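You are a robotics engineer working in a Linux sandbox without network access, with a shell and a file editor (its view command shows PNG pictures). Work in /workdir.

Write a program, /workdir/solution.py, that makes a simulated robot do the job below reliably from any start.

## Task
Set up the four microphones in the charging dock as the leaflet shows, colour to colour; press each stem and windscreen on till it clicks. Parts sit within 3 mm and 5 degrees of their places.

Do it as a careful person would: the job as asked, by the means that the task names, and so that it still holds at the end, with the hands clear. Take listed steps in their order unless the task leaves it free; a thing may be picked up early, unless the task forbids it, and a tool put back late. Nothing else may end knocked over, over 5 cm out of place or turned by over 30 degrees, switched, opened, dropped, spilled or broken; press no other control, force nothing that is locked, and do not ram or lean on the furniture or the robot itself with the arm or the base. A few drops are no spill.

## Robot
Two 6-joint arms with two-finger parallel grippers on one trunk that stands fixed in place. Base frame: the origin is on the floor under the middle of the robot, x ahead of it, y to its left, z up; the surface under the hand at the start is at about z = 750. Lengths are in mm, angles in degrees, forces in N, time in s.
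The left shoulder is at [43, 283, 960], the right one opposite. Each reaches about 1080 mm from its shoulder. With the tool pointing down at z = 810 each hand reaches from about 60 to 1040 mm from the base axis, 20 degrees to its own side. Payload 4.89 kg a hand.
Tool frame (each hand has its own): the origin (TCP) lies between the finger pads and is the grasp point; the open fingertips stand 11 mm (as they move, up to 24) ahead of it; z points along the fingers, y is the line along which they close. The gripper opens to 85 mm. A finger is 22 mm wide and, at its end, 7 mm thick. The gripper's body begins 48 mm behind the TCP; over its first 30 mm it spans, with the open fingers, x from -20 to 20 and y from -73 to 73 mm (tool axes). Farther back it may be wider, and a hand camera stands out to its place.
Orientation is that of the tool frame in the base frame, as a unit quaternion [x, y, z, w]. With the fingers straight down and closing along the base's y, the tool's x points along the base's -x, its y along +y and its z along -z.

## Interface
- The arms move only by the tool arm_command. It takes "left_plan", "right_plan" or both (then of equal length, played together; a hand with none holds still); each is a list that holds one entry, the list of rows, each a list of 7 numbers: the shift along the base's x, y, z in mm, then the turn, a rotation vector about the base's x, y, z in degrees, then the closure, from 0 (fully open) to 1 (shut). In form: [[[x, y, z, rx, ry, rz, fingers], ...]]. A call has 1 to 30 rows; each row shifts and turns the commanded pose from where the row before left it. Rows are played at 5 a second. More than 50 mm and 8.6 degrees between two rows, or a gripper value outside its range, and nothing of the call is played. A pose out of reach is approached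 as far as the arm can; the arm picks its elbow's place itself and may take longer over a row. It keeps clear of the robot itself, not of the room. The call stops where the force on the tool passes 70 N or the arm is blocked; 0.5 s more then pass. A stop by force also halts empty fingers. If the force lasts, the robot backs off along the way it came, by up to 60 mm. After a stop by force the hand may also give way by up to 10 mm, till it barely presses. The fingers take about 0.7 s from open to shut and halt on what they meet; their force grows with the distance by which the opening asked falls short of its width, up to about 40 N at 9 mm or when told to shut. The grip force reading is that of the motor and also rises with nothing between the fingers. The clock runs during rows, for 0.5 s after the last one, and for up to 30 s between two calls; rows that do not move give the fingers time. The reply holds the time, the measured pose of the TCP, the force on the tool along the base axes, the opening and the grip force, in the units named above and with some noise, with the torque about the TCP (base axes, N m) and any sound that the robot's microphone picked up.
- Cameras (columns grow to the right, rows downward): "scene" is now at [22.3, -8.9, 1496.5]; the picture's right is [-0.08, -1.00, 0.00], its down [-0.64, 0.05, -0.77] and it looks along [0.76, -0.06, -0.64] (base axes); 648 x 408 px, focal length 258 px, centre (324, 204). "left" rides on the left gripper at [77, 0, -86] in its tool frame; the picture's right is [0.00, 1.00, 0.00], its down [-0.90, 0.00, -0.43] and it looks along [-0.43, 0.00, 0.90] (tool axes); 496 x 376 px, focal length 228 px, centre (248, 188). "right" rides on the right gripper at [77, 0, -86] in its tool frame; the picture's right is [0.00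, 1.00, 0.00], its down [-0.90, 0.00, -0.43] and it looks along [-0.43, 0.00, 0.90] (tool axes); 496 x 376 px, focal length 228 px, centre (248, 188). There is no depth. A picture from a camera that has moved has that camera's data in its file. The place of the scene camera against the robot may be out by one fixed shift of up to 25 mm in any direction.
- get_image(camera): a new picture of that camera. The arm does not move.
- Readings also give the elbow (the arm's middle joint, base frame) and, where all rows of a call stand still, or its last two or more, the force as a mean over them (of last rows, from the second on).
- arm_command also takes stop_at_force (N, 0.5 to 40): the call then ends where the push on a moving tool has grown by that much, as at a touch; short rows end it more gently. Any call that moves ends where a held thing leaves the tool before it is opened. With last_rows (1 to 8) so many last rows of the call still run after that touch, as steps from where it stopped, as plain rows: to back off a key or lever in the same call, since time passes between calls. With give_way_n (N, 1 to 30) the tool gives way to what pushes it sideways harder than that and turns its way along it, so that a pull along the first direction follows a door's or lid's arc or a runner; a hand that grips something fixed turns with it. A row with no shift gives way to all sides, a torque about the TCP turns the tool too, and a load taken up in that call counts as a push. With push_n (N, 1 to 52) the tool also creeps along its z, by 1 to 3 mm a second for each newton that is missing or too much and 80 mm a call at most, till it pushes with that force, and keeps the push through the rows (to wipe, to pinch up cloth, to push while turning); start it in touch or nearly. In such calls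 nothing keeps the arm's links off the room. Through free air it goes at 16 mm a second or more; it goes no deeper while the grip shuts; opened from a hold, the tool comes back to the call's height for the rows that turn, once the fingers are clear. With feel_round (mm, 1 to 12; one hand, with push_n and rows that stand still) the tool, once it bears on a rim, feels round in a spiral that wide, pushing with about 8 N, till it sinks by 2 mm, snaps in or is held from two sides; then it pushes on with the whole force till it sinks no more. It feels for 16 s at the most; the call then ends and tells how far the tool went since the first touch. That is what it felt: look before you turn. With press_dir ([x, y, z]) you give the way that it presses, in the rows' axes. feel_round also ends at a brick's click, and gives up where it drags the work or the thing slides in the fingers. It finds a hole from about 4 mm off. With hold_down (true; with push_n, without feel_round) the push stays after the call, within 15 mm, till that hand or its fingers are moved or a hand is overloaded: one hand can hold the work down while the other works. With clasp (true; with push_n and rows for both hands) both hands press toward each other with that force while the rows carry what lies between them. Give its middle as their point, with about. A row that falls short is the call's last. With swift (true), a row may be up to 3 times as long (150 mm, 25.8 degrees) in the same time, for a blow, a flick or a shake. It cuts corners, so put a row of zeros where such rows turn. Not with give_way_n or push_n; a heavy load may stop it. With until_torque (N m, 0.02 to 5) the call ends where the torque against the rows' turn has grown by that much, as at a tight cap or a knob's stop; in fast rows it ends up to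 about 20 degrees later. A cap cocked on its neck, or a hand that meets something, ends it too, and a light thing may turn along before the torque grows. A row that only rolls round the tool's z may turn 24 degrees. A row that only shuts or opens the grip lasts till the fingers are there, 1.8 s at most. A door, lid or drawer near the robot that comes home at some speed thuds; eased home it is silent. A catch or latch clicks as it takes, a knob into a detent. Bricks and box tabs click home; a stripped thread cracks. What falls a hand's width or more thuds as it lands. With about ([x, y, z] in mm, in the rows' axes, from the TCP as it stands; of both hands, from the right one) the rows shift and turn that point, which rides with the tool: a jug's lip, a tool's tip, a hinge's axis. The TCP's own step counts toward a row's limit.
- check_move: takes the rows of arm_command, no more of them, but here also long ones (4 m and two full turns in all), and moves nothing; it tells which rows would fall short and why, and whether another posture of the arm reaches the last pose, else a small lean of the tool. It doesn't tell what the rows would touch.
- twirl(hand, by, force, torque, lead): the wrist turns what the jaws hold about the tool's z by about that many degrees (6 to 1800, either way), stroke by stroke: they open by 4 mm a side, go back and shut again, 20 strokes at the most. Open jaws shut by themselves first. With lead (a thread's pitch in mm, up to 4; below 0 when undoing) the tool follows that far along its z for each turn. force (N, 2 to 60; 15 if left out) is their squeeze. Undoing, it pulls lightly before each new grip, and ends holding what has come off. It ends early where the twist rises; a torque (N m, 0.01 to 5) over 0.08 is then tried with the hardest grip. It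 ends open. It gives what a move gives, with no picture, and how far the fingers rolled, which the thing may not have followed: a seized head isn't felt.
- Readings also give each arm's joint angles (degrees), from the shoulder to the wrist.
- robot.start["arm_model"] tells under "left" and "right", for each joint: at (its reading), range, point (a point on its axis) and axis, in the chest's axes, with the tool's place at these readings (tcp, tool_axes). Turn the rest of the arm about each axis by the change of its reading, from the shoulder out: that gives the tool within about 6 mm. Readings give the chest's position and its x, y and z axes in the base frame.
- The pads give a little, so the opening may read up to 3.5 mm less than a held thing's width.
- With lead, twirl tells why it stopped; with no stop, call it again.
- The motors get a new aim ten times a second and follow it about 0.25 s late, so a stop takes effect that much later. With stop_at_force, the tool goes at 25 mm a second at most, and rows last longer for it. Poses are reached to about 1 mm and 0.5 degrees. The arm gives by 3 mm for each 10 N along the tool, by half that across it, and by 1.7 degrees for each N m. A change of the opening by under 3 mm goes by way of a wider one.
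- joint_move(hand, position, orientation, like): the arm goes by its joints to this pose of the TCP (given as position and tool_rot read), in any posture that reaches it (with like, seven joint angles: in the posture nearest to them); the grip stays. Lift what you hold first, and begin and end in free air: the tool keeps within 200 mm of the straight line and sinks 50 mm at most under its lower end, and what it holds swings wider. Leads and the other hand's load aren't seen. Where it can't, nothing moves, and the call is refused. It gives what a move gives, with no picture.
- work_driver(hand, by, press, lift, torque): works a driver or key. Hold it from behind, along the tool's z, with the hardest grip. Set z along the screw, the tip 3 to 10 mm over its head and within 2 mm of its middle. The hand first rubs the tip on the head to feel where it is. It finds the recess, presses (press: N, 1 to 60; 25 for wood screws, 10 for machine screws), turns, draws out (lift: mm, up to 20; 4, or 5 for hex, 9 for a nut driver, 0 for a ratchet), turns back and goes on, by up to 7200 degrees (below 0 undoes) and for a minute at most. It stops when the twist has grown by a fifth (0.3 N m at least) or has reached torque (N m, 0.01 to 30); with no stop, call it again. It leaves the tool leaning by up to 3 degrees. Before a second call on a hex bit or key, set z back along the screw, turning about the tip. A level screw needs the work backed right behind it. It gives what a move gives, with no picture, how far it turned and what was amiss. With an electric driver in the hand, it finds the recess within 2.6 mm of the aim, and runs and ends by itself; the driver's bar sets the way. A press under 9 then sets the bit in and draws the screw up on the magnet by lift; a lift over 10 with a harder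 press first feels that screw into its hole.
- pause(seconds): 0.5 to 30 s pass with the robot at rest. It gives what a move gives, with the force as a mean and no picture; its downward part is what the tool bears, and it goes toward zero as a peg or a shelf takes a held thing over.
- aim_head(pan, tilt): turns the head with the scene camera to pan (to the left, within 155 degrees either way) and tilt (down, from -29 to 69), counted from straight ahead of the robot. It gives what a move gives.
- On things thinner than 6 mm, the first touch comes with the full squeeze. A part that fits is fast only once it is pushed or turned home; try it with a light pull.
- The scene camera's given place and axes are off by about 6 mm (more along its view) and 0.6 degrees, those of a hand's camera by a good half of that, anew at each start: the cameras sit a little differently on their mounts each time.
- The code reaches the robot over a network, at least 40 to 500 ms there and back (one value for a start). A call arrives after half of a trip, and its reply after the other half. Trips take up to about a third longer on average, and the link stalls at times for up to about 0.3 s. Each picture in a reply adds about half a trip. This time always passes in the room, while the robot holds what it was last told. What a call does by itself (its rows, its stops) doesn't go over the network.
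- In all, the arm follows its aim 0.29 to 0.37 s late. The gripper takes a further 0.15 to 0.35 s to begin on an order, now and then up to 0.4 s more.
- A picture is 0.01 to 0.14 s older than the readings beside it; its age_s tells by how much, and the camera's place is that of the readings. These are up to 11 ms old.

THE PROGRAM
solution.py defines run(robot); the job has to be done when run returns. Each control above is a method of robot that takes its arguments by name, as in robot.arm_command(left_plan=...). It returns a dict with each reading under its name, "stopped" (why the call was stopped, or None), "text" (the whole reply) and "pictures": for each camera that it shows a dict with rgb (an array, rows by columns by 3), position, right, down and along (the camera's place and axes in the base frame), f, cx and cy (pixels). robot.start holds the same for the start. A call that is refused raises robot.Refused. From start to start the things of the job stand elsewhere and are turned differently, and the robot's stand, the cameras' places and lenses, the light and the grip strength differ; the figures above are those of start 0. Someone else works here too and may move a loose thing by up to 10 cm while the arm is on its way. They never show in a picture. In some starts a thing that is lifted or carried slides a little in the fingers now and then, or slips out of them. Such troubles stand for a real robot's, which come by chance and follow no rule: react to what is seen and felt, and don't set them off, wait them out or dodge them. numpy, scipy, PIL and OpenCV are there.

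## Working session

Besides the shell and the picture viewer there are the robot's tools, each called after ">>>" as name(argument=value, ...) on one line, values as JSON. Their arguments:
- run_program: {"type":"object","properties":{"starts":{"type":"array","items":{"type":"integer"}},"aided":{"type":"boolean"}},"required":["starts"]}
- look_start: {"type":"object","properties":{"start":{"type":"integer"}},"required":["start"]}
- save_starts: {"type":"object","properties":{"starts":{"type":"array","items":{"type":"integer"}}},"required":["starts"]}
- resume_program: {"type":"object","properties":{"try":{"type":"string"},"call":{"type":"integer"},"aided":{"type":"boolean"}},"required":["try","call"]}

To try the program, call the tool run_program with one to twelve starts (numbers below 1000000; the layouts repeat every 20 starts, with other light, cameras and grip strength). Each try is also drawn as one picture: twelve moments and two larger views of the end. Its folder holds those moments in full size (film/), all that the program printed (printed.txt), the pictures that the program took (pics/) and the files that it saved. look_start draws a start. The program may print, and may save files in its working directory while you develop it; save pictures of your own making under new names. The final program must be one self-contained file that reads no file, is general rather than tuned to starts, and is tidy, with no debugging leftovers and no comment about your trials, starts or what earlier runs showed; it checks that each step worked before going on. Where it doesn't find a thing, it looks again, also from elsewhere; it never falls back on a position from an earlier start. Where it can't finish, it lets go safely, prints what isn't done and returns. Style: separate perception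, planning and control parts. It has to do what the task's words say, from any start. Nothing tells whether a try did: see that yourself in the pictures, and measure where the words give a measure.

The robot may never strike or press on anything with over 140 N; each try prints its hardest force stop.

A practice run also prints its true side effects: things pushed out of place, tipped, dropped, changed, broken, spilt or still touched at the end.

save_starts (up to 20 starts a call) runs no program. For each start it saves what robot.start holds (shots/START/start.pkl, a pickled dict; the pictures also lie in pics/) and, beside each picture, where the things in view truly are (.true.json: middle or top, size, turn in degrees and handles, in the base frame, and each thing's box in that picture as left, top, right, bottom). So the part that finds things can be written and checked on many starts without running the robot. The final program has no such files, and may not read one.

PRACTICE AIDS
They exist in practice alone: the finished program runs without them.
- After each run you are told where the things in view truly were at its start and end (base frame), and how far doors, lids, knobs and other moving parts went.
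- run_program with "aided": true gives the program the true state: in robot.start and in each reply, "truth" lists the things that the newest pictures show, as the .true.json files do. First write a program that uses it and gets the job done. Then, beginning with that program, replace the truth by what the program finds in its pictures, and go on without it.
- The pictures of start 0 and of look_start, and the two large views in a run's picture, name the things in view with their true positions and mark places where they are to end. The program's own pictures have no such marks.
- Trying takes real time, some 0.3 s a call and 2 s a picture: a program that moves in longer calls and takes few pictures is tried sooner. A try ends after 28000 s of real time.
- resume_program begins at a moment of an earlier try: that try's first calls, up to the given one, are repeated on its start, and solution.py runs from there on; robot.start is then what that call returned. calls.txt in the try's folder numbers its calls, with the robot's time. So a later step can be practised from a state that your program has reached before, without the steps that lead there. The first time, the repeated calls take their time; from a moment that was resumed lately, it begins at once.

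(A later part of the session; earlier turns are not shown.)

View /tmp/a.png

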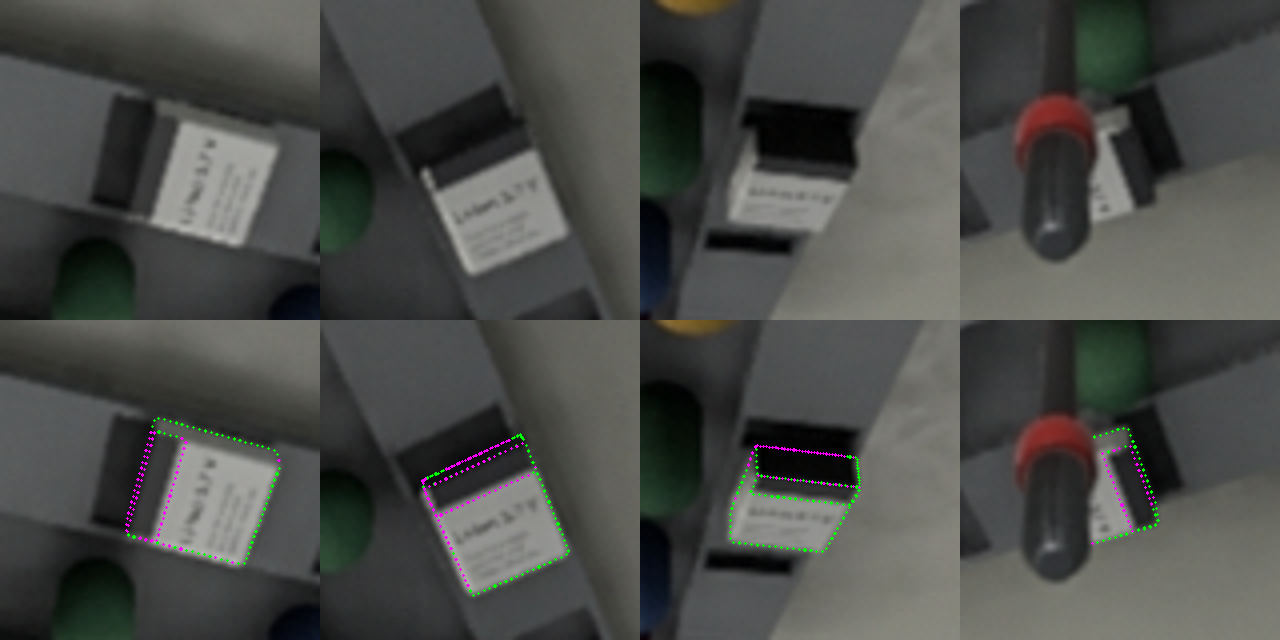

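```bash
cd /workdir && wc -l src/*.py && cat build.sh && cat src/0_head.py src/1_perception.py
```

```text
  131 src/0_head.py
  424 src/1_perception.py
  342 src/2_search.py
  581 src/3_planning.py
  100 src/4_control.py
  323 src/5_job.py
 1901 total
#!/bin/bash
cd /workdir; cat src/[0-9]_*.py > dev/lib.py
if [ "$1" = final ]; then cp dev/lib.py solution.py; else cat dev/lib.py dev/debug.py $1 > solution.py; fi
python3 -m py_compile solution.py
"""Set up four table microphones in their charging dock.

The leaflet's order is kept: bases, battery packs, stems, windscreens.
Lengths are in mm, angles in degrees, forces in N.  A pose is a 4 x 4 matrix
in the robot's base frame unless it is said to be in another one.
"""
import itertools
from contextlib import suppress
from dataclasses import dataclass
from functools import cached_property

import cv2
import numpy as np
from scipy.ndimage import distance_transform_edt, gaussian_filter, gaussian_filter1d, map_coordinates
from scipy.spatial import ConvexHull
from scipy.spatial.transform import Rotation

HANDS = ("left", "right")
COLOURS = ("red", "blue", "green", "yellow")
KINDS = ("base", "battery", "stem", "windscreen")
UP = np.array([0.0, 0.0, 1.0])

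# Sizes of the kit.
TABLE_Z = 750.0         # a first guess, measured anew on the dock
DOCK_HEIGHT = 22.0
BAY_PITCH = 73.0
BAY_DEPTH = 10.0
LABEL_X = -56.5         # the colour labels lie in front of the bays
BASE_HEIGHT = 34.0
SOCKET_X = -3.2
SLOT_X = 30.0
SLOT_DEPTH = 26.0
PLUG_LENGTH = 14.0
COLLAR_TOP = 151.0
STEM_LENGTH = 177.0
TRAY_HEIGHT = 20.0
TRAY_PLACES = (-117.0, -39.0, 39.0, 117.0)
LEAFLET_LEAN = 30.0
HEIGHTS = {"base": BASE_HEIGHT, "battery": 40.0, "stem": STEM_LENGTH, "windscreen": 40.0}
ROUND = ("stem", "windscreen")


# ============================================================== geometry

def pose_of(position=(0, 0, 0), yaw=0.0, pitch=0.0, roll=0.0):
    pose = np.eye(4)
    pose[:3, :3] = Rotation.from_euler("ZYX", [yaw, pitch, roll], degrees=True).as_matrix()
    pose[:3, 3] = position
    return pose


def twist_of(shift, turn):
    """The pose that a shift and a rotation vector (radians) lead to."""
    pose = pose_of(shift)
    pose[:3, :3] = Rotation.from_rotvec(turn).as_matrix()
    return pose


def shifted(pose, shift):
    return pose_of(shift) @ pose


def raised(pose, height):
    return shifted(pose, height * UP)


def inverse(pose):
    return np.linalg.inv(pose)


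def apply(pose, points):
    return np.asarray(points, float) @ pose[:3, :3].T + pose[:3, 3]


def apply_all(poses, points):
    """The same points under each of many poses."""
    return np.einsum("nij,pj->npi", poses[:, :3, :3], points) + poses[:, None, :3, 3]


def poses_of(positions, rotations):
    poses = np.tile(np.eye(4), (len(rotations), 1, 1))
    poses[:, :3, :3], poses[:, :3, 3] = rotations, positions
    return poses


def unit(vectors):
    return vectors / (np.linalg.norm(vectors, axis=-1, keepdims=True) + 1e-12)


def yaw_of(pose):
    return np.degrees(np.arctan2(pose[1, 0], pose[0, 0]))


def tilt_of(pose):
    return np.degrees(np.arccos(np.clip(pose[2, 2], -1, 1)))


def distance(a, b):
    return np.linalg.norm(a[:3, 3] - b[:3, 3])


def angle_between(a, b):
    return np.degrees(Rotation.from_matrix(a[:3, :3].T @ b[:3, :3]).magnitude())


FINGERS_DOWN = np.diag([-1.0, 1.0, -1.0, 1.0])


def tool_pose(position, yaw=0.0, lean=0.0):
    """Fingers down; with a lean they point partly the way the camera looks."""
    return pose_of(position, yaw, -lean) @ FINGERS_DOWN


def fingertip(opening):
    """How far the fingertips stand ahead of the TCP at this opening."""
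    return 24.0 - 13.0 * (np.clip(opening - 10.0, 0, None) / 75.0) ** 2.2


def box(xs, ys, zs):
    return np.array(list(itertools.product(xs, ys, zs)), float)


def disc(x, y, z, radius, corners=24):
    angle = np.arange(corners) * 2 * np.pi / corners
    return np.column_stack([x + radius * np.cos(angle), y + radius * np.sin(angle),
                            np.full(corners, float(z))])


def lathe(*profile):
    return np.vstack([disc(0, 0, z, radius) for radius, z in profile])


# ============================================================ perception
#
# A thing is a set of convex pieces.  Its pose is found by moving it until the
# pieces' outlines lie on edges of the right kind in one or more pictures.

HUES = {"red": (0.82, -0.39, -0.42), "blue": (-0.62, -0.14, 0.76),
        "green": (-0.50, 0.81, -0.31), "yellow": (0.58, 0.21, -0.79)}
CHANCE = 0.4            # how well a wrong outline may agree with the edges in a picture


class Piece:
    """A convex solid, or a print on a face.

    cue: what sets it off from its surroundings: a colour, "dark", "light",
    "any", or None where it only hides things.  facing: the normal of a print.
    heights: the range of z in which its outline is to be trusted.  A curved
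    piece is shaded at its outline, so that any edge there may be its own.
    """

    def __init__(self, corners, cue, facing=None, heights=(-np.inf, np.inf), curved=False):
        self.corners, self.cue, self.heights, self.curved = corners, cue, heights, curved
        self.facing = None if facing is None else np.array(facing, float)
        self.planes = None
        if facing is None:
            self.planes = np.unique(ConvexHull(corners).equations.round(4), axis=0)
        self.middle = (corners.min(0) + corners.max(0)) / 2
        self.radius = np.linalg.norm(corners - self.middle, axis=1).max()


def dock_pieces(colours):
    """Origin: on the top, amid the bays; x points from the labels to the bays."""
    pieces = []
    for index, colour in enumerate(colours):
        y = bay_offset(index)
        pieces.append(Piece(box((LABEL_X - 7.5, LABEL_X + 7.5), (y - 25, y + 25), [0.6]), colour, UP))
        pieces.append(Piece(box((-45.2, 45.2), (y - 26.1, y + 26.1), [-0.3]), "dark", UP))
    return pieces


def bay_offset(index):
    return (1.5 - index) * BAY_PITCH


def base_pieces(colour):
    """Origin: under the middle; x points from the button to the battery slot."""
    top = BASE_HEIGHT
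    button = np.vstack([disc(x, y, top + 0.6, 4.1, 16) for x in (-34.85, -21.15) for y in (-13.85, 13.85)])
    return [Piece(box((-43.6, 43.6), (-24.65, 24.65), (top - 3, top)), colour),
            Piece(box((-43.6, 43.6), (-24.65, 24.65), (0, top - 3)), None),
            Piece(button, "dark", UP),
            Piece(disc(-28, 0, top + 0.6, 3.7), "light", UP),
            Piece(disc(SOCKET_X, 0, top - 0.4, 5.8), "dark", UP),
            Piece(box((SLOT_X - 7.7, SLOT_X + 7.7), (-18.7, 18.7), [top - 0.4]), "dark", UP)]


def battery_pieces(_colour):
    """Origin: under the middle; the label looks toward -x."""
    across = (-17.4, 17.4)
    body = np.vstack([box((-6.2, 6.2), across, (0, 40)), box((-6.8, 6.8), across, (2, 38))])
    pieces = [Piece(body, "any"), Piece(box((-6.2, 6.2), across, [40.05]), "any", UP)]
    for side in (-1, 1):
        pieces.append(Piece(box([6.25 * side], across, (30, 40)), "dark", (side, 0, 0)))
    return pieces


def stem_pieces(colour):
    """Origin: the tip of the plug."""
    return [Piece(lathe((7.7, PLUG_LENGTH), (7.7, 42.9), (5.4, 47.7)), colour, curved=True),
            Piece(lathe((5.6, 139.7), (7.4, 143.5), (7.4, COLLAR_TOP + 0.4)), colour,
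                  heights=(0, 147), curved=True),
            Piece(lathe((3.7, 47), (3.7, 140)), "any", heights=(52, 135), curved=True),
            Piece(lathe((5.6, COLLAR_TOP), (5.6, 173.1), (3.8, STEM_LENGTH)), "any",
                  heights=(156, np.inf), curved=True)]


def windscreen_pieces(colour):
    """Origin: the middle of the opening underneath."""
    foam = lathe((12, 0), (13.5, 2), (14, 6), (14, 26), (13.3, 32), (10.7, 37), (6, 40.4))
    return [Piece(foam, colour, curved=True), Piece(disc(0, 0, -0.05, 6.3), "dark", -UP)]


PIECES = {"base": base_pieces, "battery": battery_pieces,
          "stem": stem_pieces, "windscreen": windscreen_pieces}


def gripper_pieces(opening):
    """What the hand hides from its own camera, in the tool frame."""
    half, tip = opening / 2, fingertip(opening)
    pieces = [Piece(box((-22, 22), (-45, 45), (-80, -46)), None)]
    for side in (-1, 1):
        finger = np.vstack([box((-12, 12), side * np.array([half - 1, half + 8.5]), [tip + 1.5]),
                            box((-12, 12), side * np.array([half - 1, half + 16]), [tip - 22, tip - 40])])
        linkage = np.vstack([box((-16, 16), side * np.array([half, half + 26]), [tip - 38]),
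                             box((-21, 21), side * np.array([4, 76]), [-52, -80])])
        pieces += [Piece(finger, None), Piece(linkage, None)]
    return pieces


@dataclass(eq=False)
class Thing:
    kind: str
    colour: str
    pose: np.ndarray
    pieces: list = None
    done: bool = False

    def __post_init__(self):
        if self.pieces is None:
            self.pieces = PIECES[self.kind](self.colour)

    def __str__(self):
        return f"{self.colour} {self.kind}" if self.colour else self.kind

    def at(self, pose):
        return Thing(self.kind, self.colour, pose, self.pieces)

    @property
    def middle(self):
        return apply(self.pose, (0, 0, HEIGHTS[self.kind] / 2))


def stated_pose(picture):
    axes = np.column_stack([picture["right"], picture["down"], picture["along"]])
    pose = pose_of(picture["position"])
    pose[:3, :3] = Rotation.from_matrix(axes).as_matrix()
    return pose


class Camera:
    """A hand camera's mount in the tool frame: as stated, and as calibrated."""

    def __init__(self, picture, tool):
        self.stated = inverse(tool) @ stated_pose(picture)
        self.mount = self.stated.copy()


class View:
    """One picture of a hand camera, freed of its colour cast."""

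    def __init__(self, picture, camera, opening):
        self.camera = camera
        self.tool = stated_pose(picture) @ inverse(camera.stated)
        self.gripper = Thing("gripper", None, self.tool, gripper_pieces(opening))
        self.focal = picture["f"]
        self.centre = np.array([picture["cx"], picture["cy"]]) - 0.5
        rgb = np.asarray(picture["rgb"], np.float32)
        self.size = np.array(rgb.shape[1::-1])
        grey = rgb.mean(2)
        plain = (grey > 40) & (grey < 230) & (np.ptp(rgb, axis=2) < 0.35 * grey)
        if plain.sum() > 500:
            rgb = rgb / np.median(rgb[plain] / grey[plain, None], axis=0)
        self.rgb = rgb
        self.cues = {colour: rgb @ np.float32(hue) for colour, hue in HUES.items()}
        self.cues["light"] = rgb.mean(2)
        self.cues["dark"] = -self.cues["light"]
        self.masks, self.fields = {}, {}

    @property
    def pose(self):
        return self.tool @ self.camera.mount

    def local(self, points):
        pose = self.pose
        return (points - pose[:3, 3]) @ pose[:3, :3]

    def project(self, points):
        local = self.local(points)
        return self.centre + self.focal * local[..., :2] / np.maximum(local[..., 2:], 1.0)

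    def inside(self, pixels, border=4):
        return ((pixels >= border) & (pixels <= self.size - 1 - border)).all(-1)

    def on_level(self, pixels, z):
        """Where the rays through these pixels meet the level z."""
        pose = self.pose
        flat = (np.asarray(pixels, float) - self.centre) / self.focal
        rays = flat @ pose[:3, :2].T + pose[:3, 2]
        return pose[:3, 3] + rays * (z - pose[2, 3]) / np.minimum(rays[..., 2:], -1e-3)

    def sample(self, image, pixels):
        """An image's values at these pixels; beyond its border, those of the border."""
        spots = np.rint(pixels).astype(int).clip(0, self.size - 1)
        return image[spots[..., 1], spots[..., 0]]

    def mask(self, colour, faint=False):
        """Where the picture has this colour."""
        if (colour, faint) not in self.masks:
            smooth = cv2.GaussianBlur(self.rgb, (0, 0), 0.7)
            grey = smooth.mean(2)
            chroma = np.linalg.norm(smooth - grey[..., None], axis=2)
            purity, strength = (0.82, 0.5) if faint else (0.88, 1.0)
            self.masks[colour, faint] = ((smooth @ np.float32(HUES[colour]) > purity * chroma)
                                         & (chroma > strength * (0.2 * grey + 3)))
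        return self.masks[colour, faint]

    def cover(self, things, cue=None, margin=0):
        """Where the things' pieces lie in the picture: all of them, or those with one cue."""
        covered = np.zeros(self.size[::-1], np.uint8)
        for thing in things:
            for piece in thing.pieces:
                corners = apply(thing.pose, piece.corners)
                if cue in (None, piece.cue) and self.local(corners)[:, 2].min() > 15:
                    ring = cv2.convexHull(np.rint(self.project(corners)).astype(np.int32))
                    cv2.fillConvexPoly(covered, ring, 1)
        return cv2.dilate(covered, np.ones((2 * margin + 1,) * 2, np.uint8)) > 0

    @cached_property
    def open_to_view(self):
        """Where the picture shows the room: off its border and off the gripper."""
        free = np.zeros(self.size[::-1], bool)
        free[2:-2, 2:-2] = True
        return free & ~self.cover([self.gripper])

    @cached_property
    def lines(self):
        """The two ends of each short, straight edge in the picture."""
        grey = np.clip(255 * (self.cues["light"].clip(0) / 255) ** 0.7, 0, 255).astype(np.uint8)
        lines = cv2.createLineSegmentDetector(scale=1.0).detect(grey)[0]
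        lines = np.zeros((0, 2, 2)) if lines is None else lines.reshape(-1, 2, 2)
        lengths = np.linalg.norm(lines[:, 1] - lines[:, 0], axis=1)
        return lines[self.sample(self.open_to_view, lines.mean(1)) & (lengths > 11) & (lengths < 60)]

    def on_edge(self, points):
        """For many straight rows of points: how much better than by chance each runs along an edge."""
        pixels = self.project(points)
        along = unit(pixels[:, -1] - pixels[:, 0]) @ (1, 1j)
        agreement = -(self.sample(self.field("any", 1.5), pixels).mean(1) * along.conj() ** 2).real
        return agreement.clip(0) - CHANCE * self.sample(self.open_to_view, pixels).mean(1)

    def field(self, cue, blur):
        """The edges' normals as complex numbers of up to unit length; for "any", their squares."""
        if (cue, blur) not in self.fields:
            layers = self.rgb if cue == "any" else self.cues[cue][..., None]
            down, right = np.gradient(gaussian_filter(layers, (blur, blur, 0)), axis=(0, 1))
            slopes = right + 1j * down
            power = (np.abs(slopes) ** 2).mean(2) + (4 / blur) ** 2
            normals = (slopes ** 2).mean(2) / power if cue == "any" else -slopes[..., 0] / np.sqrt(power)
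            self.fields[cue, blur] = normals * self.open_to_view
        return self.fields[cue, blur]


def patches(mask, least=12):
    """The pixels of each connected patch of a mask."""
    count, labels, stats, _ = cv2.connectedComponentsWithStats(mask.astype(np.uint8), connectivity=4)
    return [np.argwhere(labels == index)[:, ::-1].astype(float)
            for index in range(1, count) if stats[index, cv2.CC_STAT_AREA] >= least]


def outline(view, piece, pose, spacing=1.5):
    """Points on a piece's outline, in its own frame, and their normals in the picture."""
    nothing = np.zeros((0, 3)), np.zeros((0, 2))
    corners = apply(pose, piece.corners)
    if view.local(corners)[:, 2].min() < 15:
        return nothing
    if piece.facing is not None:
        if unit(view.pose[:3, 3] - corners.mean(0)) @ pose[:3, :3] @ piece.facing < 0.2:
            return nothing
    pixels = view.project(corners)
    ring = cv2.convexHull(pixels.astype(np.float32), returnPoints=False)[:, 0]
    sides = pixels[np.roll(ring, -1)] - pixels[ring]
    lengths = np.linalg.norm(sides, axis=1)
    ends = np.cumsum(lengths)
    marks = np.arange(spacing / 2, ends[-1], max(spacing, ends[-1] / 400))
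    side = np.searchsorted(ends, marks)
    rest = ((ends[side] - marks) / lengths[side])[:, None]
    points = piece.corners[ring][side] * rest + piece.corners[np.roll(ring, -1)][side] * (1 - rest)
    normals = (sides[side] / lengths[side, None])[:, ::-1] * (1, -1)
    trusted = (points[:, 2] >= piece.heights[0]) & (points[:, 2] <= piece.heights[1])
    return points[trusted], normals[trusted]


def hidden(eye, points, things, skip=None):
    """Which of the points lie behind a solid piece of one of the things."""
    result = np.zeros(len(points), bool)
    rays = points - eye
    lengths = np.linalg.norm(rays, axis=1)
    rays = rays / lengths[:, None]
    for thing in things:
        origin = (eye - thing.pose[:3, 3]) @ thing.pose[:3, :3]
        local = rays @ thing.pose[:3, :3]
        for piece in thing.pieces:
            if piece.planes is None or piece is skip:
                continue
            gap = piece.middle - origin
            near = np.flatnonzero(gap @ gap - (local @ gap) ** 2 < piece.radius ** 2)
            if len(near) == 0:
                continue
            slope = local[near] @ piece.planes[:, :3].T
            slope[np.abs(slope) < 1e-9] = 1e-9
            crossing = -(piece.planes[:, :3] @ origin + piece.planes[:, 3]) / slope
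            enter = np.where(slope < 0, crossing, 0).max(1).clip(0)
            leave = np.where(slope > 0, crossing, np.inf).min(1)
            result[near] |= np.minimum(leave, lengths[near] - 1.5) > enter + 0.5
    return result


def nearest_edges(view, pixels, normals, cue, reach):
    """How far along each normal the best edge lies, and whether there is one."""
    steps = np.arange(-reach - 2, reach + 2.01, 0.5)
    spots = pixels[:, None] + steps[None, :, None] * normals[:, None]
    layers = view.rgb.transpose(2, 0, 1) if cue == "any" else [view.cues[cue]]
    profiles = [map_coordinates(layer, [spots[..., 1], spots[..., 0]], order=1, mode="nearest")
                for layer in layers]
    drops = -2 * gaussian_filter1d(profiles, 1.2, axis=2, order=1)
    drop = np.sqrt((drops ** 2).mean(0)) if cue == "any" else drops[0]
    peak = np.zeros_like(drop, bool)
    peak[:, 3:-3] = (drop[:, 3:-3] >= drop[:, 2:-4]) & (drop[:, 3:-3] >= drop[:, 4:-2])
    merit = np.sqrt(np.clip(drop, 0, None)) * peak * np.exp(-0.5 * (steps / reach) ** 2)
    best = merit.argmax(1).clip(1, len(steps) - 2)
    rows = np.arange(len(best))
    before, here, after = (drop[rows, best + k] for k in (-1, 0, 1))
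    fine = 0.5 * (before - after) / np.minimum(before - 2 * here + after, -1e-6)
    return steps[best] + 0.5 * fine.clip(-1, 1), peak[rows, best] & (here > 2.5)


@dataclass
class Match:
    """The visible outline of a thing in one view, and the edges found near it."""
    view: View
    points: np.ndarray      # in the thing's frame
    normals: np.ndarray
    edges: np.ndarray       # pixels
    found: np.ndarray
    coloured: np.ndarray

    def misses(self, pose):
        return ((self.view.project(apply(pose, self.points)) - self.edges) * self.normals).sum(1)


def match(view, thing, others, reach):
    eye = view.pose[:3, 3]
    rows = [(np.zeros((0, 3)), np.zeros((0, 2)), np.zeros((0, 2)), np.zeros(0, bool), np.zeros(0, bool))]
    for piece in thing.pieces:
        if piece.cue is None:
            continue
        points, normals = outline(view, piece, thing.pose)
        placed = apply(thing.pose, points)
        pixels = view.project(placed)
        seen = view.inside(pixels) & ~hidden(eye, placed, [thing], skip=piece)
        if seen.any():
            points, normals, pixels = points[seen], normals[seen], pixels[seen]
            cue = "any" if piece.curved and reach < 3 else piece.cue
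            offsets, found = nearest_edges(view, pixels, normals, cue, reach)
            edges = pixels + offsets[:, None] * normals
            if piece.cue in HUES:
                inset = 2.5 if piece.curved else 1.5
                found &= view.sample(view.mask(piece.cue, faint=True), edges - inset * normals)
            rows.append((points, normals, edges, found, np.full(len(points), piece.cue in HUES)))
    columns = [np.concatenate(column) for column in zip(*rows)]
    clear = ~hidden(eye, apply(thing.pose, columns[0]), [view.gripper, *others])
    return Match(view, *(column[clear] for column in columns))


@dataclass
class Fit:
    pose: np.ndarray
    support: float          # the share of the visible outline that lies on an edge
    count: int              # how many points of the outline are visible

    def good(self, support=0.6, count=25):
        return self.support >= support and self.count >= count


UPRIGHT = (30, 30, 0.3, 0.1, 0.1, 20)      # how far x, y, z and the turns about them may be off
WIDE, NARROW = (9, 6, 4, 2.5, 2, 2), (4, 2.5, 2, 2)
MOUNT_DOUBT = (4, 4, 6, 0.5, 0.5, 0.5)
EDGE_NOISE = 1.0


def stiffness(doubt):
    return 1 / np.concatenate([doubt[:3], np.radians(doubt[3:])]) ** 2


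def fit(thing, views, others=(), doubt=UPRIGHT, reaches=NARROW, frame=None, calibrate=False):
    """Move a thing onto the edges in the views.

    doubt: how far its pose may be off along and about the axes of frame (by
    default the base axes at the thing).  With calibrate, the mount of the
    views' camera is corrected along with it.
    """
    frame = pose_of(thing.pose[:3, 3]) if frame is None else frame
    others = [other for other in others if other.pieces is not thing.pieces]
    camera, pose = views[0].camera, thing.pose
    prior = stiffness(doubt)
    if calibrate:
        prior = np.concatenate([prior, stiffness(MOUNT_DOUBT)])
    moved = np.zeros(len(prior))
    for reach in reaches:
        matches = [match(view, thing.at(pose), others, reach) for view in views]
        for _ in range(3):
            hessian, gradient = np.diag(prior), prior * moved
            for pairs in matches:
                misses = pairs.misses(pose)
                weights = pairs.found / (1 + (misses / (0.25 * reach)) ** 2) / EDGE_NOISE ** 2
                slopes = miss_slopes(pairs, pose, frame)[:, :len(prior)]
                hessian = hessian + slopes.T @ (weights[:, None] * slopes)
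                gradient = gradient + slopes.T @ (weights * misses)
            step = -np.linalg.solve(hessian, gradient)
            moved += step
            step_pose = twist_of(step[:3], step[3:6])
            pose = frame @ step_pose @ inverse(frame) @ pose
            frame = shifted(frame, frame[:3, :3] @ step[:3])
            if calibrate:
                camera.mount = camera.mount @ twist_of(step[6:9], step[9:])
    hits = np.concatenate([pairs.found & (np.abs(pairs.misses(pose)) < 0.9) for pairs in matches])
    coloured = np.concatenate([pairs.coloured for pairs in matches])
    support = hits.mean() if len(hits) else 0.0
    if any(piece.cue in HUES for piece in thing.pieces):
        support = min(support, hits[coloured].mean() + 0.25) if coloured.sum() >= 12 else 0.0
    return Fit(pose, support, len(hits))


def miss_slopes(pairs, pose, frame):
    """How each miss changes as the thing moves in frame, and as the camera moves on its mount."""
    view = pairs.view
    points = apply(pose, pairs.points)
    local = view.local(points)
    depth = local[:, 2:]
    pull = view.focal / depth * np.column_stack(
        [pairs.normals, -(pairs.normals * local[:, :2] / depth).sum(1)])
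    in_frame = pull @ view.pose[:3, :3].T @ frame[:3, :3]
    lever = apply(inverse(frame), points)
    return np.hstack([in_frame, np.cross(lever, in_frame), -pull, -np.cross(local, pull)])
```

```bash
cd /workdir && cat src/2_search.py
```

```text
def footprint(view, patch, z):
    """Middle, long side, short side and long side's yaw of a patch that lies on the level z."""
    middle, (a, b), angle = cv2.minAreaRect(view.on_level(patch, z)[:, :2].astype(np.float32))
    return np.array(middle), max(a, b), min(a, b), angle if a > b else angle + 90


def find_dock(view):
    """The dock, known by four labels of different colours in an even row."""
    z = TABLE_Z + DOCK_HEIGHT
    labels = {}
    for colour in COLOURS:
        shapes = [footprint(view, patch, z) for patch in patches(view.mask(colour))]
        labels[colour] = [middle for middle, long, short, _ in shapes if 38 < long < 60 and 7 < short < 23]
    best = None
    for middles in itertools.product(*labels.values()):
        middles = np.array(middles)
        order = np.argsort(-middles[:, 1])
        across = unit(middles[order[0]] - middles[order[-1]])
        expected = middles.mean(0) + np.outer(bay_offset(np.arange(4)), across)
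        if np.abs(middles[order] - expected).max() > 10:
            continue
        pose = pose_of([*middles.mean(0), z], np.degrees(np.arctan2(-across[0], across[1])))
        colours = [COLOURS[index] for index in order]
        dock = Thing("dock", None, pose @ pose_of((-LABEL_X, 0, 0)), dock_pieces(colours))
        result = fit(dock, [view], doubt=(30, 30, 15, 0.1, 0.1, 10), reaches=WIDE)
        if result.good(0.5) and (best is None or result.support > best[0]):
            best = result.support, dock.at(result.pose), colours
    return best and best[1:]


def find_leaflet(views, dock):
    """The middle of the leaflet's lower edge: the long, straight line behind the dock."""
    poses = np.array([dock.pose @ pose_of((x, 0, -DOCK_HEIGHT), yaw)
                      for x in np.arange(158, 250, 1.5) for yaw in np.arange(-12, 12.1, 0.5)])
    lines = apply_all(poses, box([0], np.linspace(-190, 190, 40), [0]))
    return poses[sum(view.on_edge(lines) for view in views).argmax()] @ pose_of(pitch=LEAFLET_LEAN)


def turns(yaws, pitches, rolls):
    return Rotation.from_euler("ZYX", box(yaws, pitches, rolls), degrees=True).as_matrix()


# The attitudes in which a coloured part is tried, and the points of it that may be amid a patch.
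ATTITUDES = {"base": turns(np.arange(0, 360, 12), np.arange(-90, 91, 15), np.arange(-100, 101, 20)),
             "stem": turns(np.arange(0, 360, 4), np.arange(0, 181, 3), [0]),
             "windscreen": turns(np.arange(0, 360, 20), np.arange(0, 181, 15), [0])}
ANCHORS = {"base": [(0, 0, 34), (0, 25, 33), (0, -25, 33)],
           "stem": [(0, 0, 30), (0, 0, 146)], "windscreen": [(0, 0, 20)]}
# The least support, and the least count of outline points, at which a find is believed.
CONVINCING = {"base": (0.7, 300), "battery": (0.72, 200), "stem": (0.72, 250), "windscreen": (0.75, 85)}
# The long edges of a battery, each along the y of its frame: across its face, and down its sides.
BATTERY_EDGES = ([pose_of((-6.2, 0, z)) for z in (0, 30, 40)]
                 + [pose_of((6.2, y, 20), roll=90) for y in (-17.4, 17.4)])
# Points on each evenly shaded part of it, with the normal there.
ACROSS = np.linspace(-13, 13, 6)
BATTERY_FACES = [face for side in (-1, 1) for face in (
    (box([7 * side], ACROSS, (33, 37)), (side, 0, 0)),
    (box([7 * side], ACROSS, (12, 15, 18, 26)), (side, 0, 0)),
    (box((-3.5, 3.5), [18 * side], ACROSS + 23), (0, side, 0)),
    (box((-3.5, 3.5), ACROSS, [20 + 20 * side]), (0, 0, side)))]


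def colour_spots(views, colour, known, table):
    """Points at which two or more views show a patch of this colour that no known thing explains."""
    centres, depths = [], []
    for view in views:
        shapes = patches(view.mask(colour) & ~view.cover(known, colour, 2), 8)
        hulls = [cv2.convexHull(shape.astype(np.int32)) for shape in shapes]
        filled = cv2.drawContours(np.zeros(view.size[::-1], np.uint8), hulls, -1, 1, cv2.FILLED)
        centres.append([(shape.min(0) + shape.max(0)) / 2 for shape in shapes])
        depths.append((distance_transform_edt(filled) - 1.0).clip(-1, None) * view.open_to_view)
    spots = []
    for index, view in enumerate(views):
        for centre in centres[index]:
            ray = view.on_level(centre, table + np.arange(2.0, 250.0)[:, None])
            votes = np.array([other.sample(depth, other.project(ray)) for other, depth in zip(views, depths)])
            votes[index] = 0
            best = gaussian_filter1d((np.sign(votes) * np.sqrt(np.abs(votes))).sum(0), 2).argmax()
            if votes[:, best].max() > 0 and all(np.linalg.norm(spot - ray[best]) > 8 for spot in spots):
                spots.append(ray[best])
    return np.reshape(spots, (-1, 3))


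def colour_guesses(kind, spots):
    """Poses that put a coloured piece of a part on one of the spots."""
    attitudes = ATTITUDES[kind]
    return np.reshape([poses_of(spot - attitudes @ anchor, attitudes)
                       for spot in spots for anchor in ANCHORS[kind]], (-1, 4, 4))


def raised_edges(views, table, vacant):
    """The two ends of each straight edge of a battery's size that stands off the table and the known things."""
    heights, slopes = box(table + np.arange(0.0, 100.0, 3.0), np.arange(-15.0, 16.0, 3.0), [0]).T[:2]
    levels = heights[:, None] + np.outer(slopes, (-1, 1))
    edges = []
    for view in views:
        ends = view.on_level(view.lines[:, None], levels[..., None])
        votes = np.full(ends.shape[:2], -np.inf)
        fitting = np.abs(np.linalg.norm(ends[..., 1, :] - ends[..., 0, :], axis=2) - 33) < 11
        points = np.linspace(ends[fitting][:, 0], ends[fitting][:, 1], 7, axis=1)[:, 1:-1]
        votes[fitting] = sum(other.on_edge(points) for other in views if other is not view)
        best = (votes - 0.01 * np.abs(slopes)).argmax(1)
        edges.append(ends[np.arange(len(ends)), best][votes.max(1) > 0.3])
    edges = np.concatenate(edges)
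    return edges[vacant(edges.mean(1))]


def battery_guesses(edges):
    """Poses that put one of a battery's edges on one of the given edges."""
    edges = np.concatenate([edges, edges[:, ::-1]])
    along = unit(edges[:, 1] - edges[:, 0])
    across = unit(np.cross(along, UP))
    frames = poses_of(edges.mean(1), np.stack([across, along, np.cross(across, along)], axis=2))
    attitudes = [pose_of(pitch=pitch) @ inverse(edge) for pitch in range(0, 360, 15) for edge in BATTERY_EDGES]
    return (frames[:, None] @ np.array(attitudes)).reshape(-1, 4, 4)


def label_contrasts(views, poses):
    """For many poses of a battery: how many times lighter its label looks than its band."""
    total, weight = np.zeros(len(poses)), np.full(len(poses), 1e-6)
    for view, side in itertools.product(views, (-1, 1)):
        points = apply_all(poses, box([6.2 * side], np.linspace(-13, 13, 5), (35, 26, 14)))
        pixels = view.project(points)
        greys = np.log(view.sample(view.cues["light"], pixels).clip(0) + 3).reshape(-1, 5, 3)
        contrast = np.sort(greys[..., 1:].max(2) - greys[..., 0], axis=1)[:, 1].clip(-1, 1.2)
        facing = (unit(view.pose[:3, 3] - points[:, 6]) * side * poses[:, :3, 0]).sum(1)
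        share = (facing - 0.2).clip(0) * view.sample(view.open_to_view, pixels).all(1)
        total, weight = total + share * contrast, weight + share
    return np.exp(total / np.maximum(weight, 0.15))


def blemish(views, battery, others):
    """How far the faces of a supposed battery are from even shades of grey."""
    misses = [np.ones(1)]
    for view, (points, normal) in itertools.product(views, BATTERY_FACES):
        eye, points = view.pose[:3, 3], apply(battery.pose, points)
        pixels = view.project(points)
        pixels = pixels[view.sample(view.open_to_view, pixels) & ~hidden(eye, points, others)]
        if len(pixels) >= 4 and unit(eye - points.mean(0)) @ battery.pose[:3, :3] @ normal > 0.3:
            shades = np.log(view.sample(view.rgb, pixels).clip(0) + 8)
            misses.append(np.abs(shades - np.median(shades)).mean(1).clip(0, 0.5))
    return np.concatenate(misses).mean()


COMPASS = disc(0, 0, 0, 1, 12)[:, :2]


def rough_merits(views, thing, poses, blur):
    """For many poses at once: how much of the outline runs along edges, whatever may hide it."""
    merits = np.zeros(len(poses))
    for piece in thing.pieces:
        if piece.cue is None or piece.radius < 9:
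            continue
        corners = apply_all(poses, piece.corners[::3 if len(piece.corners) > 16 else 1])
        for view in views:
            pixels = view.project(corners)
            ring = np.take_along_axis(pixels, (pixels @ COMPASS.T).argmax(1)[..., None], axis=1)
            sides = np.roll(ring, -1, axis=1) - ring
            normals = sides[..., 1] - 1j * sides[..., 0]
            if piece.cue == "any":
                normals = normals ** 2 / (np.abs(normals) + 1e-9)
            found = np.mean([view.sample(view.field(piece.cue, blur), ring + share * sides)
                             for share in (0.15, 0.5, 0.85)], axis=0)
            chance = CHANCE * view.sample(view.open_to_view, ring + sides / 2) * np.abs(normals)
            merit = ((found * normals.conj()).real - chance).sum(1) * view.local(corners[:, 0])[:, 2] / view.focal
            if piece.facing is not None:
                merit *= (unit(view.pose[:3, 3] - corners[:, 0]) * (poses[:, :3, :3] @ piece.facing)).sum(1) > 0.1
            merits += merit
    return merits


def best_few(thing, poses, merits, count, apart=10.0):
    """The poses of most merit, no two of them alike."""
    marks = [(0, 0, 0), (0, 0, HEIGHTS[thing.kind])] + [(40, 0, 0)] * (thing.kind == "base")
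    order = np.argsort(-merits)[:3000]
    placed = apply_all(poses[order], np.array(marks, float))
    chosen = []
    while len(order) and len(chosen) < count:
        chosen.append(order[0])
        unlike = np.linalg.norm(placed - placed[0], axis=2).max(1) > apart
        order, placed = order[unlike], placed[unlike]
    return poses[chosen]


def climb(views, thing, poses, count):
    """Pick the likeliest of the guessed poses and nudge them uphill."""
    blurs = (1.5, 1.5, 1.0) if thing.kind == "battery" else (3.0, 2.0, 1.5)
    merits = np.concatenate([rough_merits(views, thing, poses[first:first + 4000], blurs[0])
                             for first in range(0, len(poses), 4000)])
    poses = best_few(thing, poses, merits, 5 * count)
    middle = pose_of((0, 0, HEIGHTS[thing.kind] / 2))
    random = np.random.default_rng(0)
    for blur, size in zip(blurs, (2.5, 1.6, 1.0)):
        steps = size * random.normal(size=(60, 6)) * np.linspace(0, 1.3, 60)[:, None]
        nudges = poses_of(steps[:, :3], Rotation.from_rotvec(steps[:, 3:] / max(30, middle[2, 3])).as_matrix())
        trials = poses[:, None] @ middle @ nudges @ inverse(middle)
        merits = rough_merits(views, thing, trials.reshape(-1, 4, 4), blur).reshape(len(poses), -1)
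        poses = trials[np.arange(len(poses)), merits.argmax(1)]
    merits = merits.max(1)
    return best_few(thing, poses, merits, count)


def lowest_point(thing):
    feet = [piece.corners for piece in thing.pieces if piece.facing is None] + [np.zeros((1, 3))]
    return apply(thing.pose, np.vstack(feet))[:, 2].min()


def at_rest(thing, table, up):
    """The pose nearest to a thing's in which this axis of it points up, and whether it is on a known level."""
    turn = Rotation.align_vectors([UP], [thing.pose[:3, :3] @ up])[0].as_rotvec()
    about = pose_of(thing.middle)
    pose = about @ twist_of((0, 0, 0), turn) @ inverse(about) @ thing.pose
    gaps = table + np.array([0, TRAY_HEIGHT + 2 * (thing.kind == "stem")]) - lowest_point(thing.at(pose))
    gap = gaps[np.abs(gaps).argmin()]
    return (raised(pose, gap), True) if abs(gap) < 7 else (pose, False)


def settle(thing, views, scene):
    """Fit a guess freely; prefer a pose at rest, and most of all an upright one, if it does as well."""
    free = fit(thing, views, scene.solids, (10, 10, 10, 20, 20, 20), (5, 4, 2.5, 2, 2), pose_of(thing.middle))
    up = free.pose[2, :3]
    if thing.kind in ROUND:
        nearest = unit(up * (1, 1, 0) if abs(up[2]) < 0.7 else up * (0, 0, 1))
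    else:
        nearest = unit(up * (np.abs(up) == np.abs(up).max()))
    upright = nearest[2] > 0.5
    options = [(nearest, 0.15 if upright else 0.1)] + [(UP, 0.15)] * (thing.kind == "windscreen" and not upright)
    results = [free]
    for axis, bonus in options if free.support > 0.3 else ():
        pose, level = at_rest(thing.at(free.pose), scene.table, axis)
        result = fit(thing.at(pose), views, scene.solids, (5, 5, 0.3 if level else 5, 0.1, 0.1, 10))
        results.append(Fit(result.pose, result.support + (bonus if level else 0.03), result.count))
    if not scene.may_lean(thing.at(free.pose)):
        free.support -= 0.15
    return max(results, key=lambda result: result.support)


def overlap(a, b):
    """Whether one thing reaches well into another."""
    axis = np.outer(np.linspace(3, HEIGHTS[a.kind] - 3, 9), UP)
    points = np.column_stack([apply(inverse(b.pose) @ a.pose, axis), np.ones(len(axis))])
    return any(piece.planes is not None and (points @ piece.planes.T).max(1).min() < -1 for piece in b.pieces)


def search(kind, colour, views, scene, target):
    """The unknown parts of one kind and colour that the views show round the target, the surest first."""
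    def nearby(points):
        return scene.on_table(points) & (np.linalg.norm(points[:, :2] - target[:2], axis=1) < SEARCH_RADIUS)

    def vacant(points):
        return nearby(points) & (scene.room(points) > 4)

    def plausible(poses):
        foot, middle, top = apply_all(poses, np.outer([0, 0.5, 1], HEIGHTS[kind] * UP)).transpose(1, 0, 2)
        lowest = np.minimum(foot[:, 2], top[:, 2]) - scene.table
        poses, middle = poses[(lowest > -8) & (lowest < 75)], middle[(lowest > -8) & (lowest < 75)]
        poses = poses[vacant(middle)]
        return poses[label_contrasts(views, poses) > 1.4] if kind == "battery" else poses

    if kind == "battery":
        poses = plausible(battery_guesses(raised_edges(views, scene.table, vacant)))
    else:
        spots = colour_spots(views, colour, [scene.dock, *scene.parts], scene.table)
        poses = plausible(colour_guesses(kind, spots[nearby(spots)]))
    if len(poses) == 0:
        return []
    thing = Thing(kind, colour, np.eye(4))
    poses = climb(views, thing, poses, 12 if kind == "battery" else 5)
    results = [settle(thing.at(pose), views, scene) for pose in poses]
    found = []
    for result in sorted(results, key=lambda result: (0.45 - result.support) * result.count):
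        part = Thing(kind, colour, result.pose)
        if not (result.good(*CONVINCING[kind]) and len(plausible(part.pose[None]))):
            continue
        if kind == "battery" and (label_contrasts(views, part.pose[None])[0] < 1.9
                                  or blemish(views, part, scene.solids) > 0.18):
            continue
        if not any(overlap(part, other) for other in scene.parts + found):
            found.append(part)
    return found


STEADY = (3, 3, 0.3, 0.2, 0.2, 3)       # the doubt about a part that has not been disturbed,
ASKEW = (8, 8, 3, 4, 4, 8)              # about one that may have been,
SEATED = (2, 2, 3, 0.3, 0.3, 3)         # about one that may be in its seat,
HELD = (0.6, 1, 1.5, 0.5, 1, 0.3)       # and about each guess at one between the pads
SWINGS = {"base": (0, -3, 3, -6, 6), "battery": (0, -3, 3, -6, 6),
          "stem": (0, -2, 2, -4, 4), "windscreen": (0,)}
HELD_SUPPORT = {"base": 0.55, "battery": 0.5, "stem": 0.5, "windscreen": 0.35}
SEARCH_RADIUS = 270.0


def find_again(part, view, others):
    """A part that is most likely where it was last seen, but may have been nudged."""
    first = fit(part, [view], others, STEADY)
    if first.support > 0.75:
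        return first
    second = fit(part, [view], others, ASKEW, WIDE)
    return second if second.support > first.support + 0.15 else first


def find_held(part, view, others):
    """A part between the fingers; it may have slid down, or swung about the line of the grip."""
    pads = pose_of(apply(view.tool, (0, 0, 12)), yaw_of(view.tool @ pose_of(yaw=90)) - 90)
    best, most = None, -np.inf
    for drop, swing in itertools.product(range(-4, 25, 4), SWINGS[part.kind]):
        guess = pads @ pose_of((0, 0, -drop), pitch=swing) @ inverse(pads) @ part.pose
        result = fit(part.at(guess), [view], others, HELD, frame=pads)
        merit = result.count * (result.support - 0.5) - 5 * (drop != 0) - 1.5 * abs(swing)
        if merit > most and result.good(HELD_SUPPORT[part.kind]):
            best, most = result, merit
    return best


def review(scene, views):
    """Check the known things against the views, and forget the parts that are gone."""
    result = fit(scene.dock, views, scene.parts, STEADY)
    if result.count > 400 and result.support < 0.4:
        found = next(filter(None, map(find_dock, views)), None)
        if found:
            scene.move_dock(fit(found[0], views, doubt=(10, 10, 0.5, 0.1, 0.1, 5)).pose)
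    for part in list(scene.parts):
        result = fit(part, views, scene.solids, STEADY)
        if result.count > 150 and result.support < (0.3 if part.done else 0.55):
            scene.parts.remove(part)
        elif not part.done and result.good(*CONVINCING[part.kind]) and distance(result.pose, part.pose) > 2:
            part.pose = result.pose


def discover(scene, views, target):
    """Look for the missing parts in their seats, and then round the target."""
    for kind, colour in itertools.product(KINDS, COLOURS):
        if scene.due(kind, colour) and (kind, None if kind == "battery" else colour) in scene.missing():
            part = Thing(kind, None if kind == "battery" else colour, scene.seat(kind, colour))
            result = fit(part, views, scene.parts, SEATED, WIDE)
            if result.good(0.75, 100):
                scene.parts.append(part.at(result.pose))
    for wanted in dict.fromkeys(scene.missing()):
        while wanted in scene.missing() and (found := search(*wanted, views, scene, target)):
            scene.parts += found[:scene.missing().count(wanted)]
```

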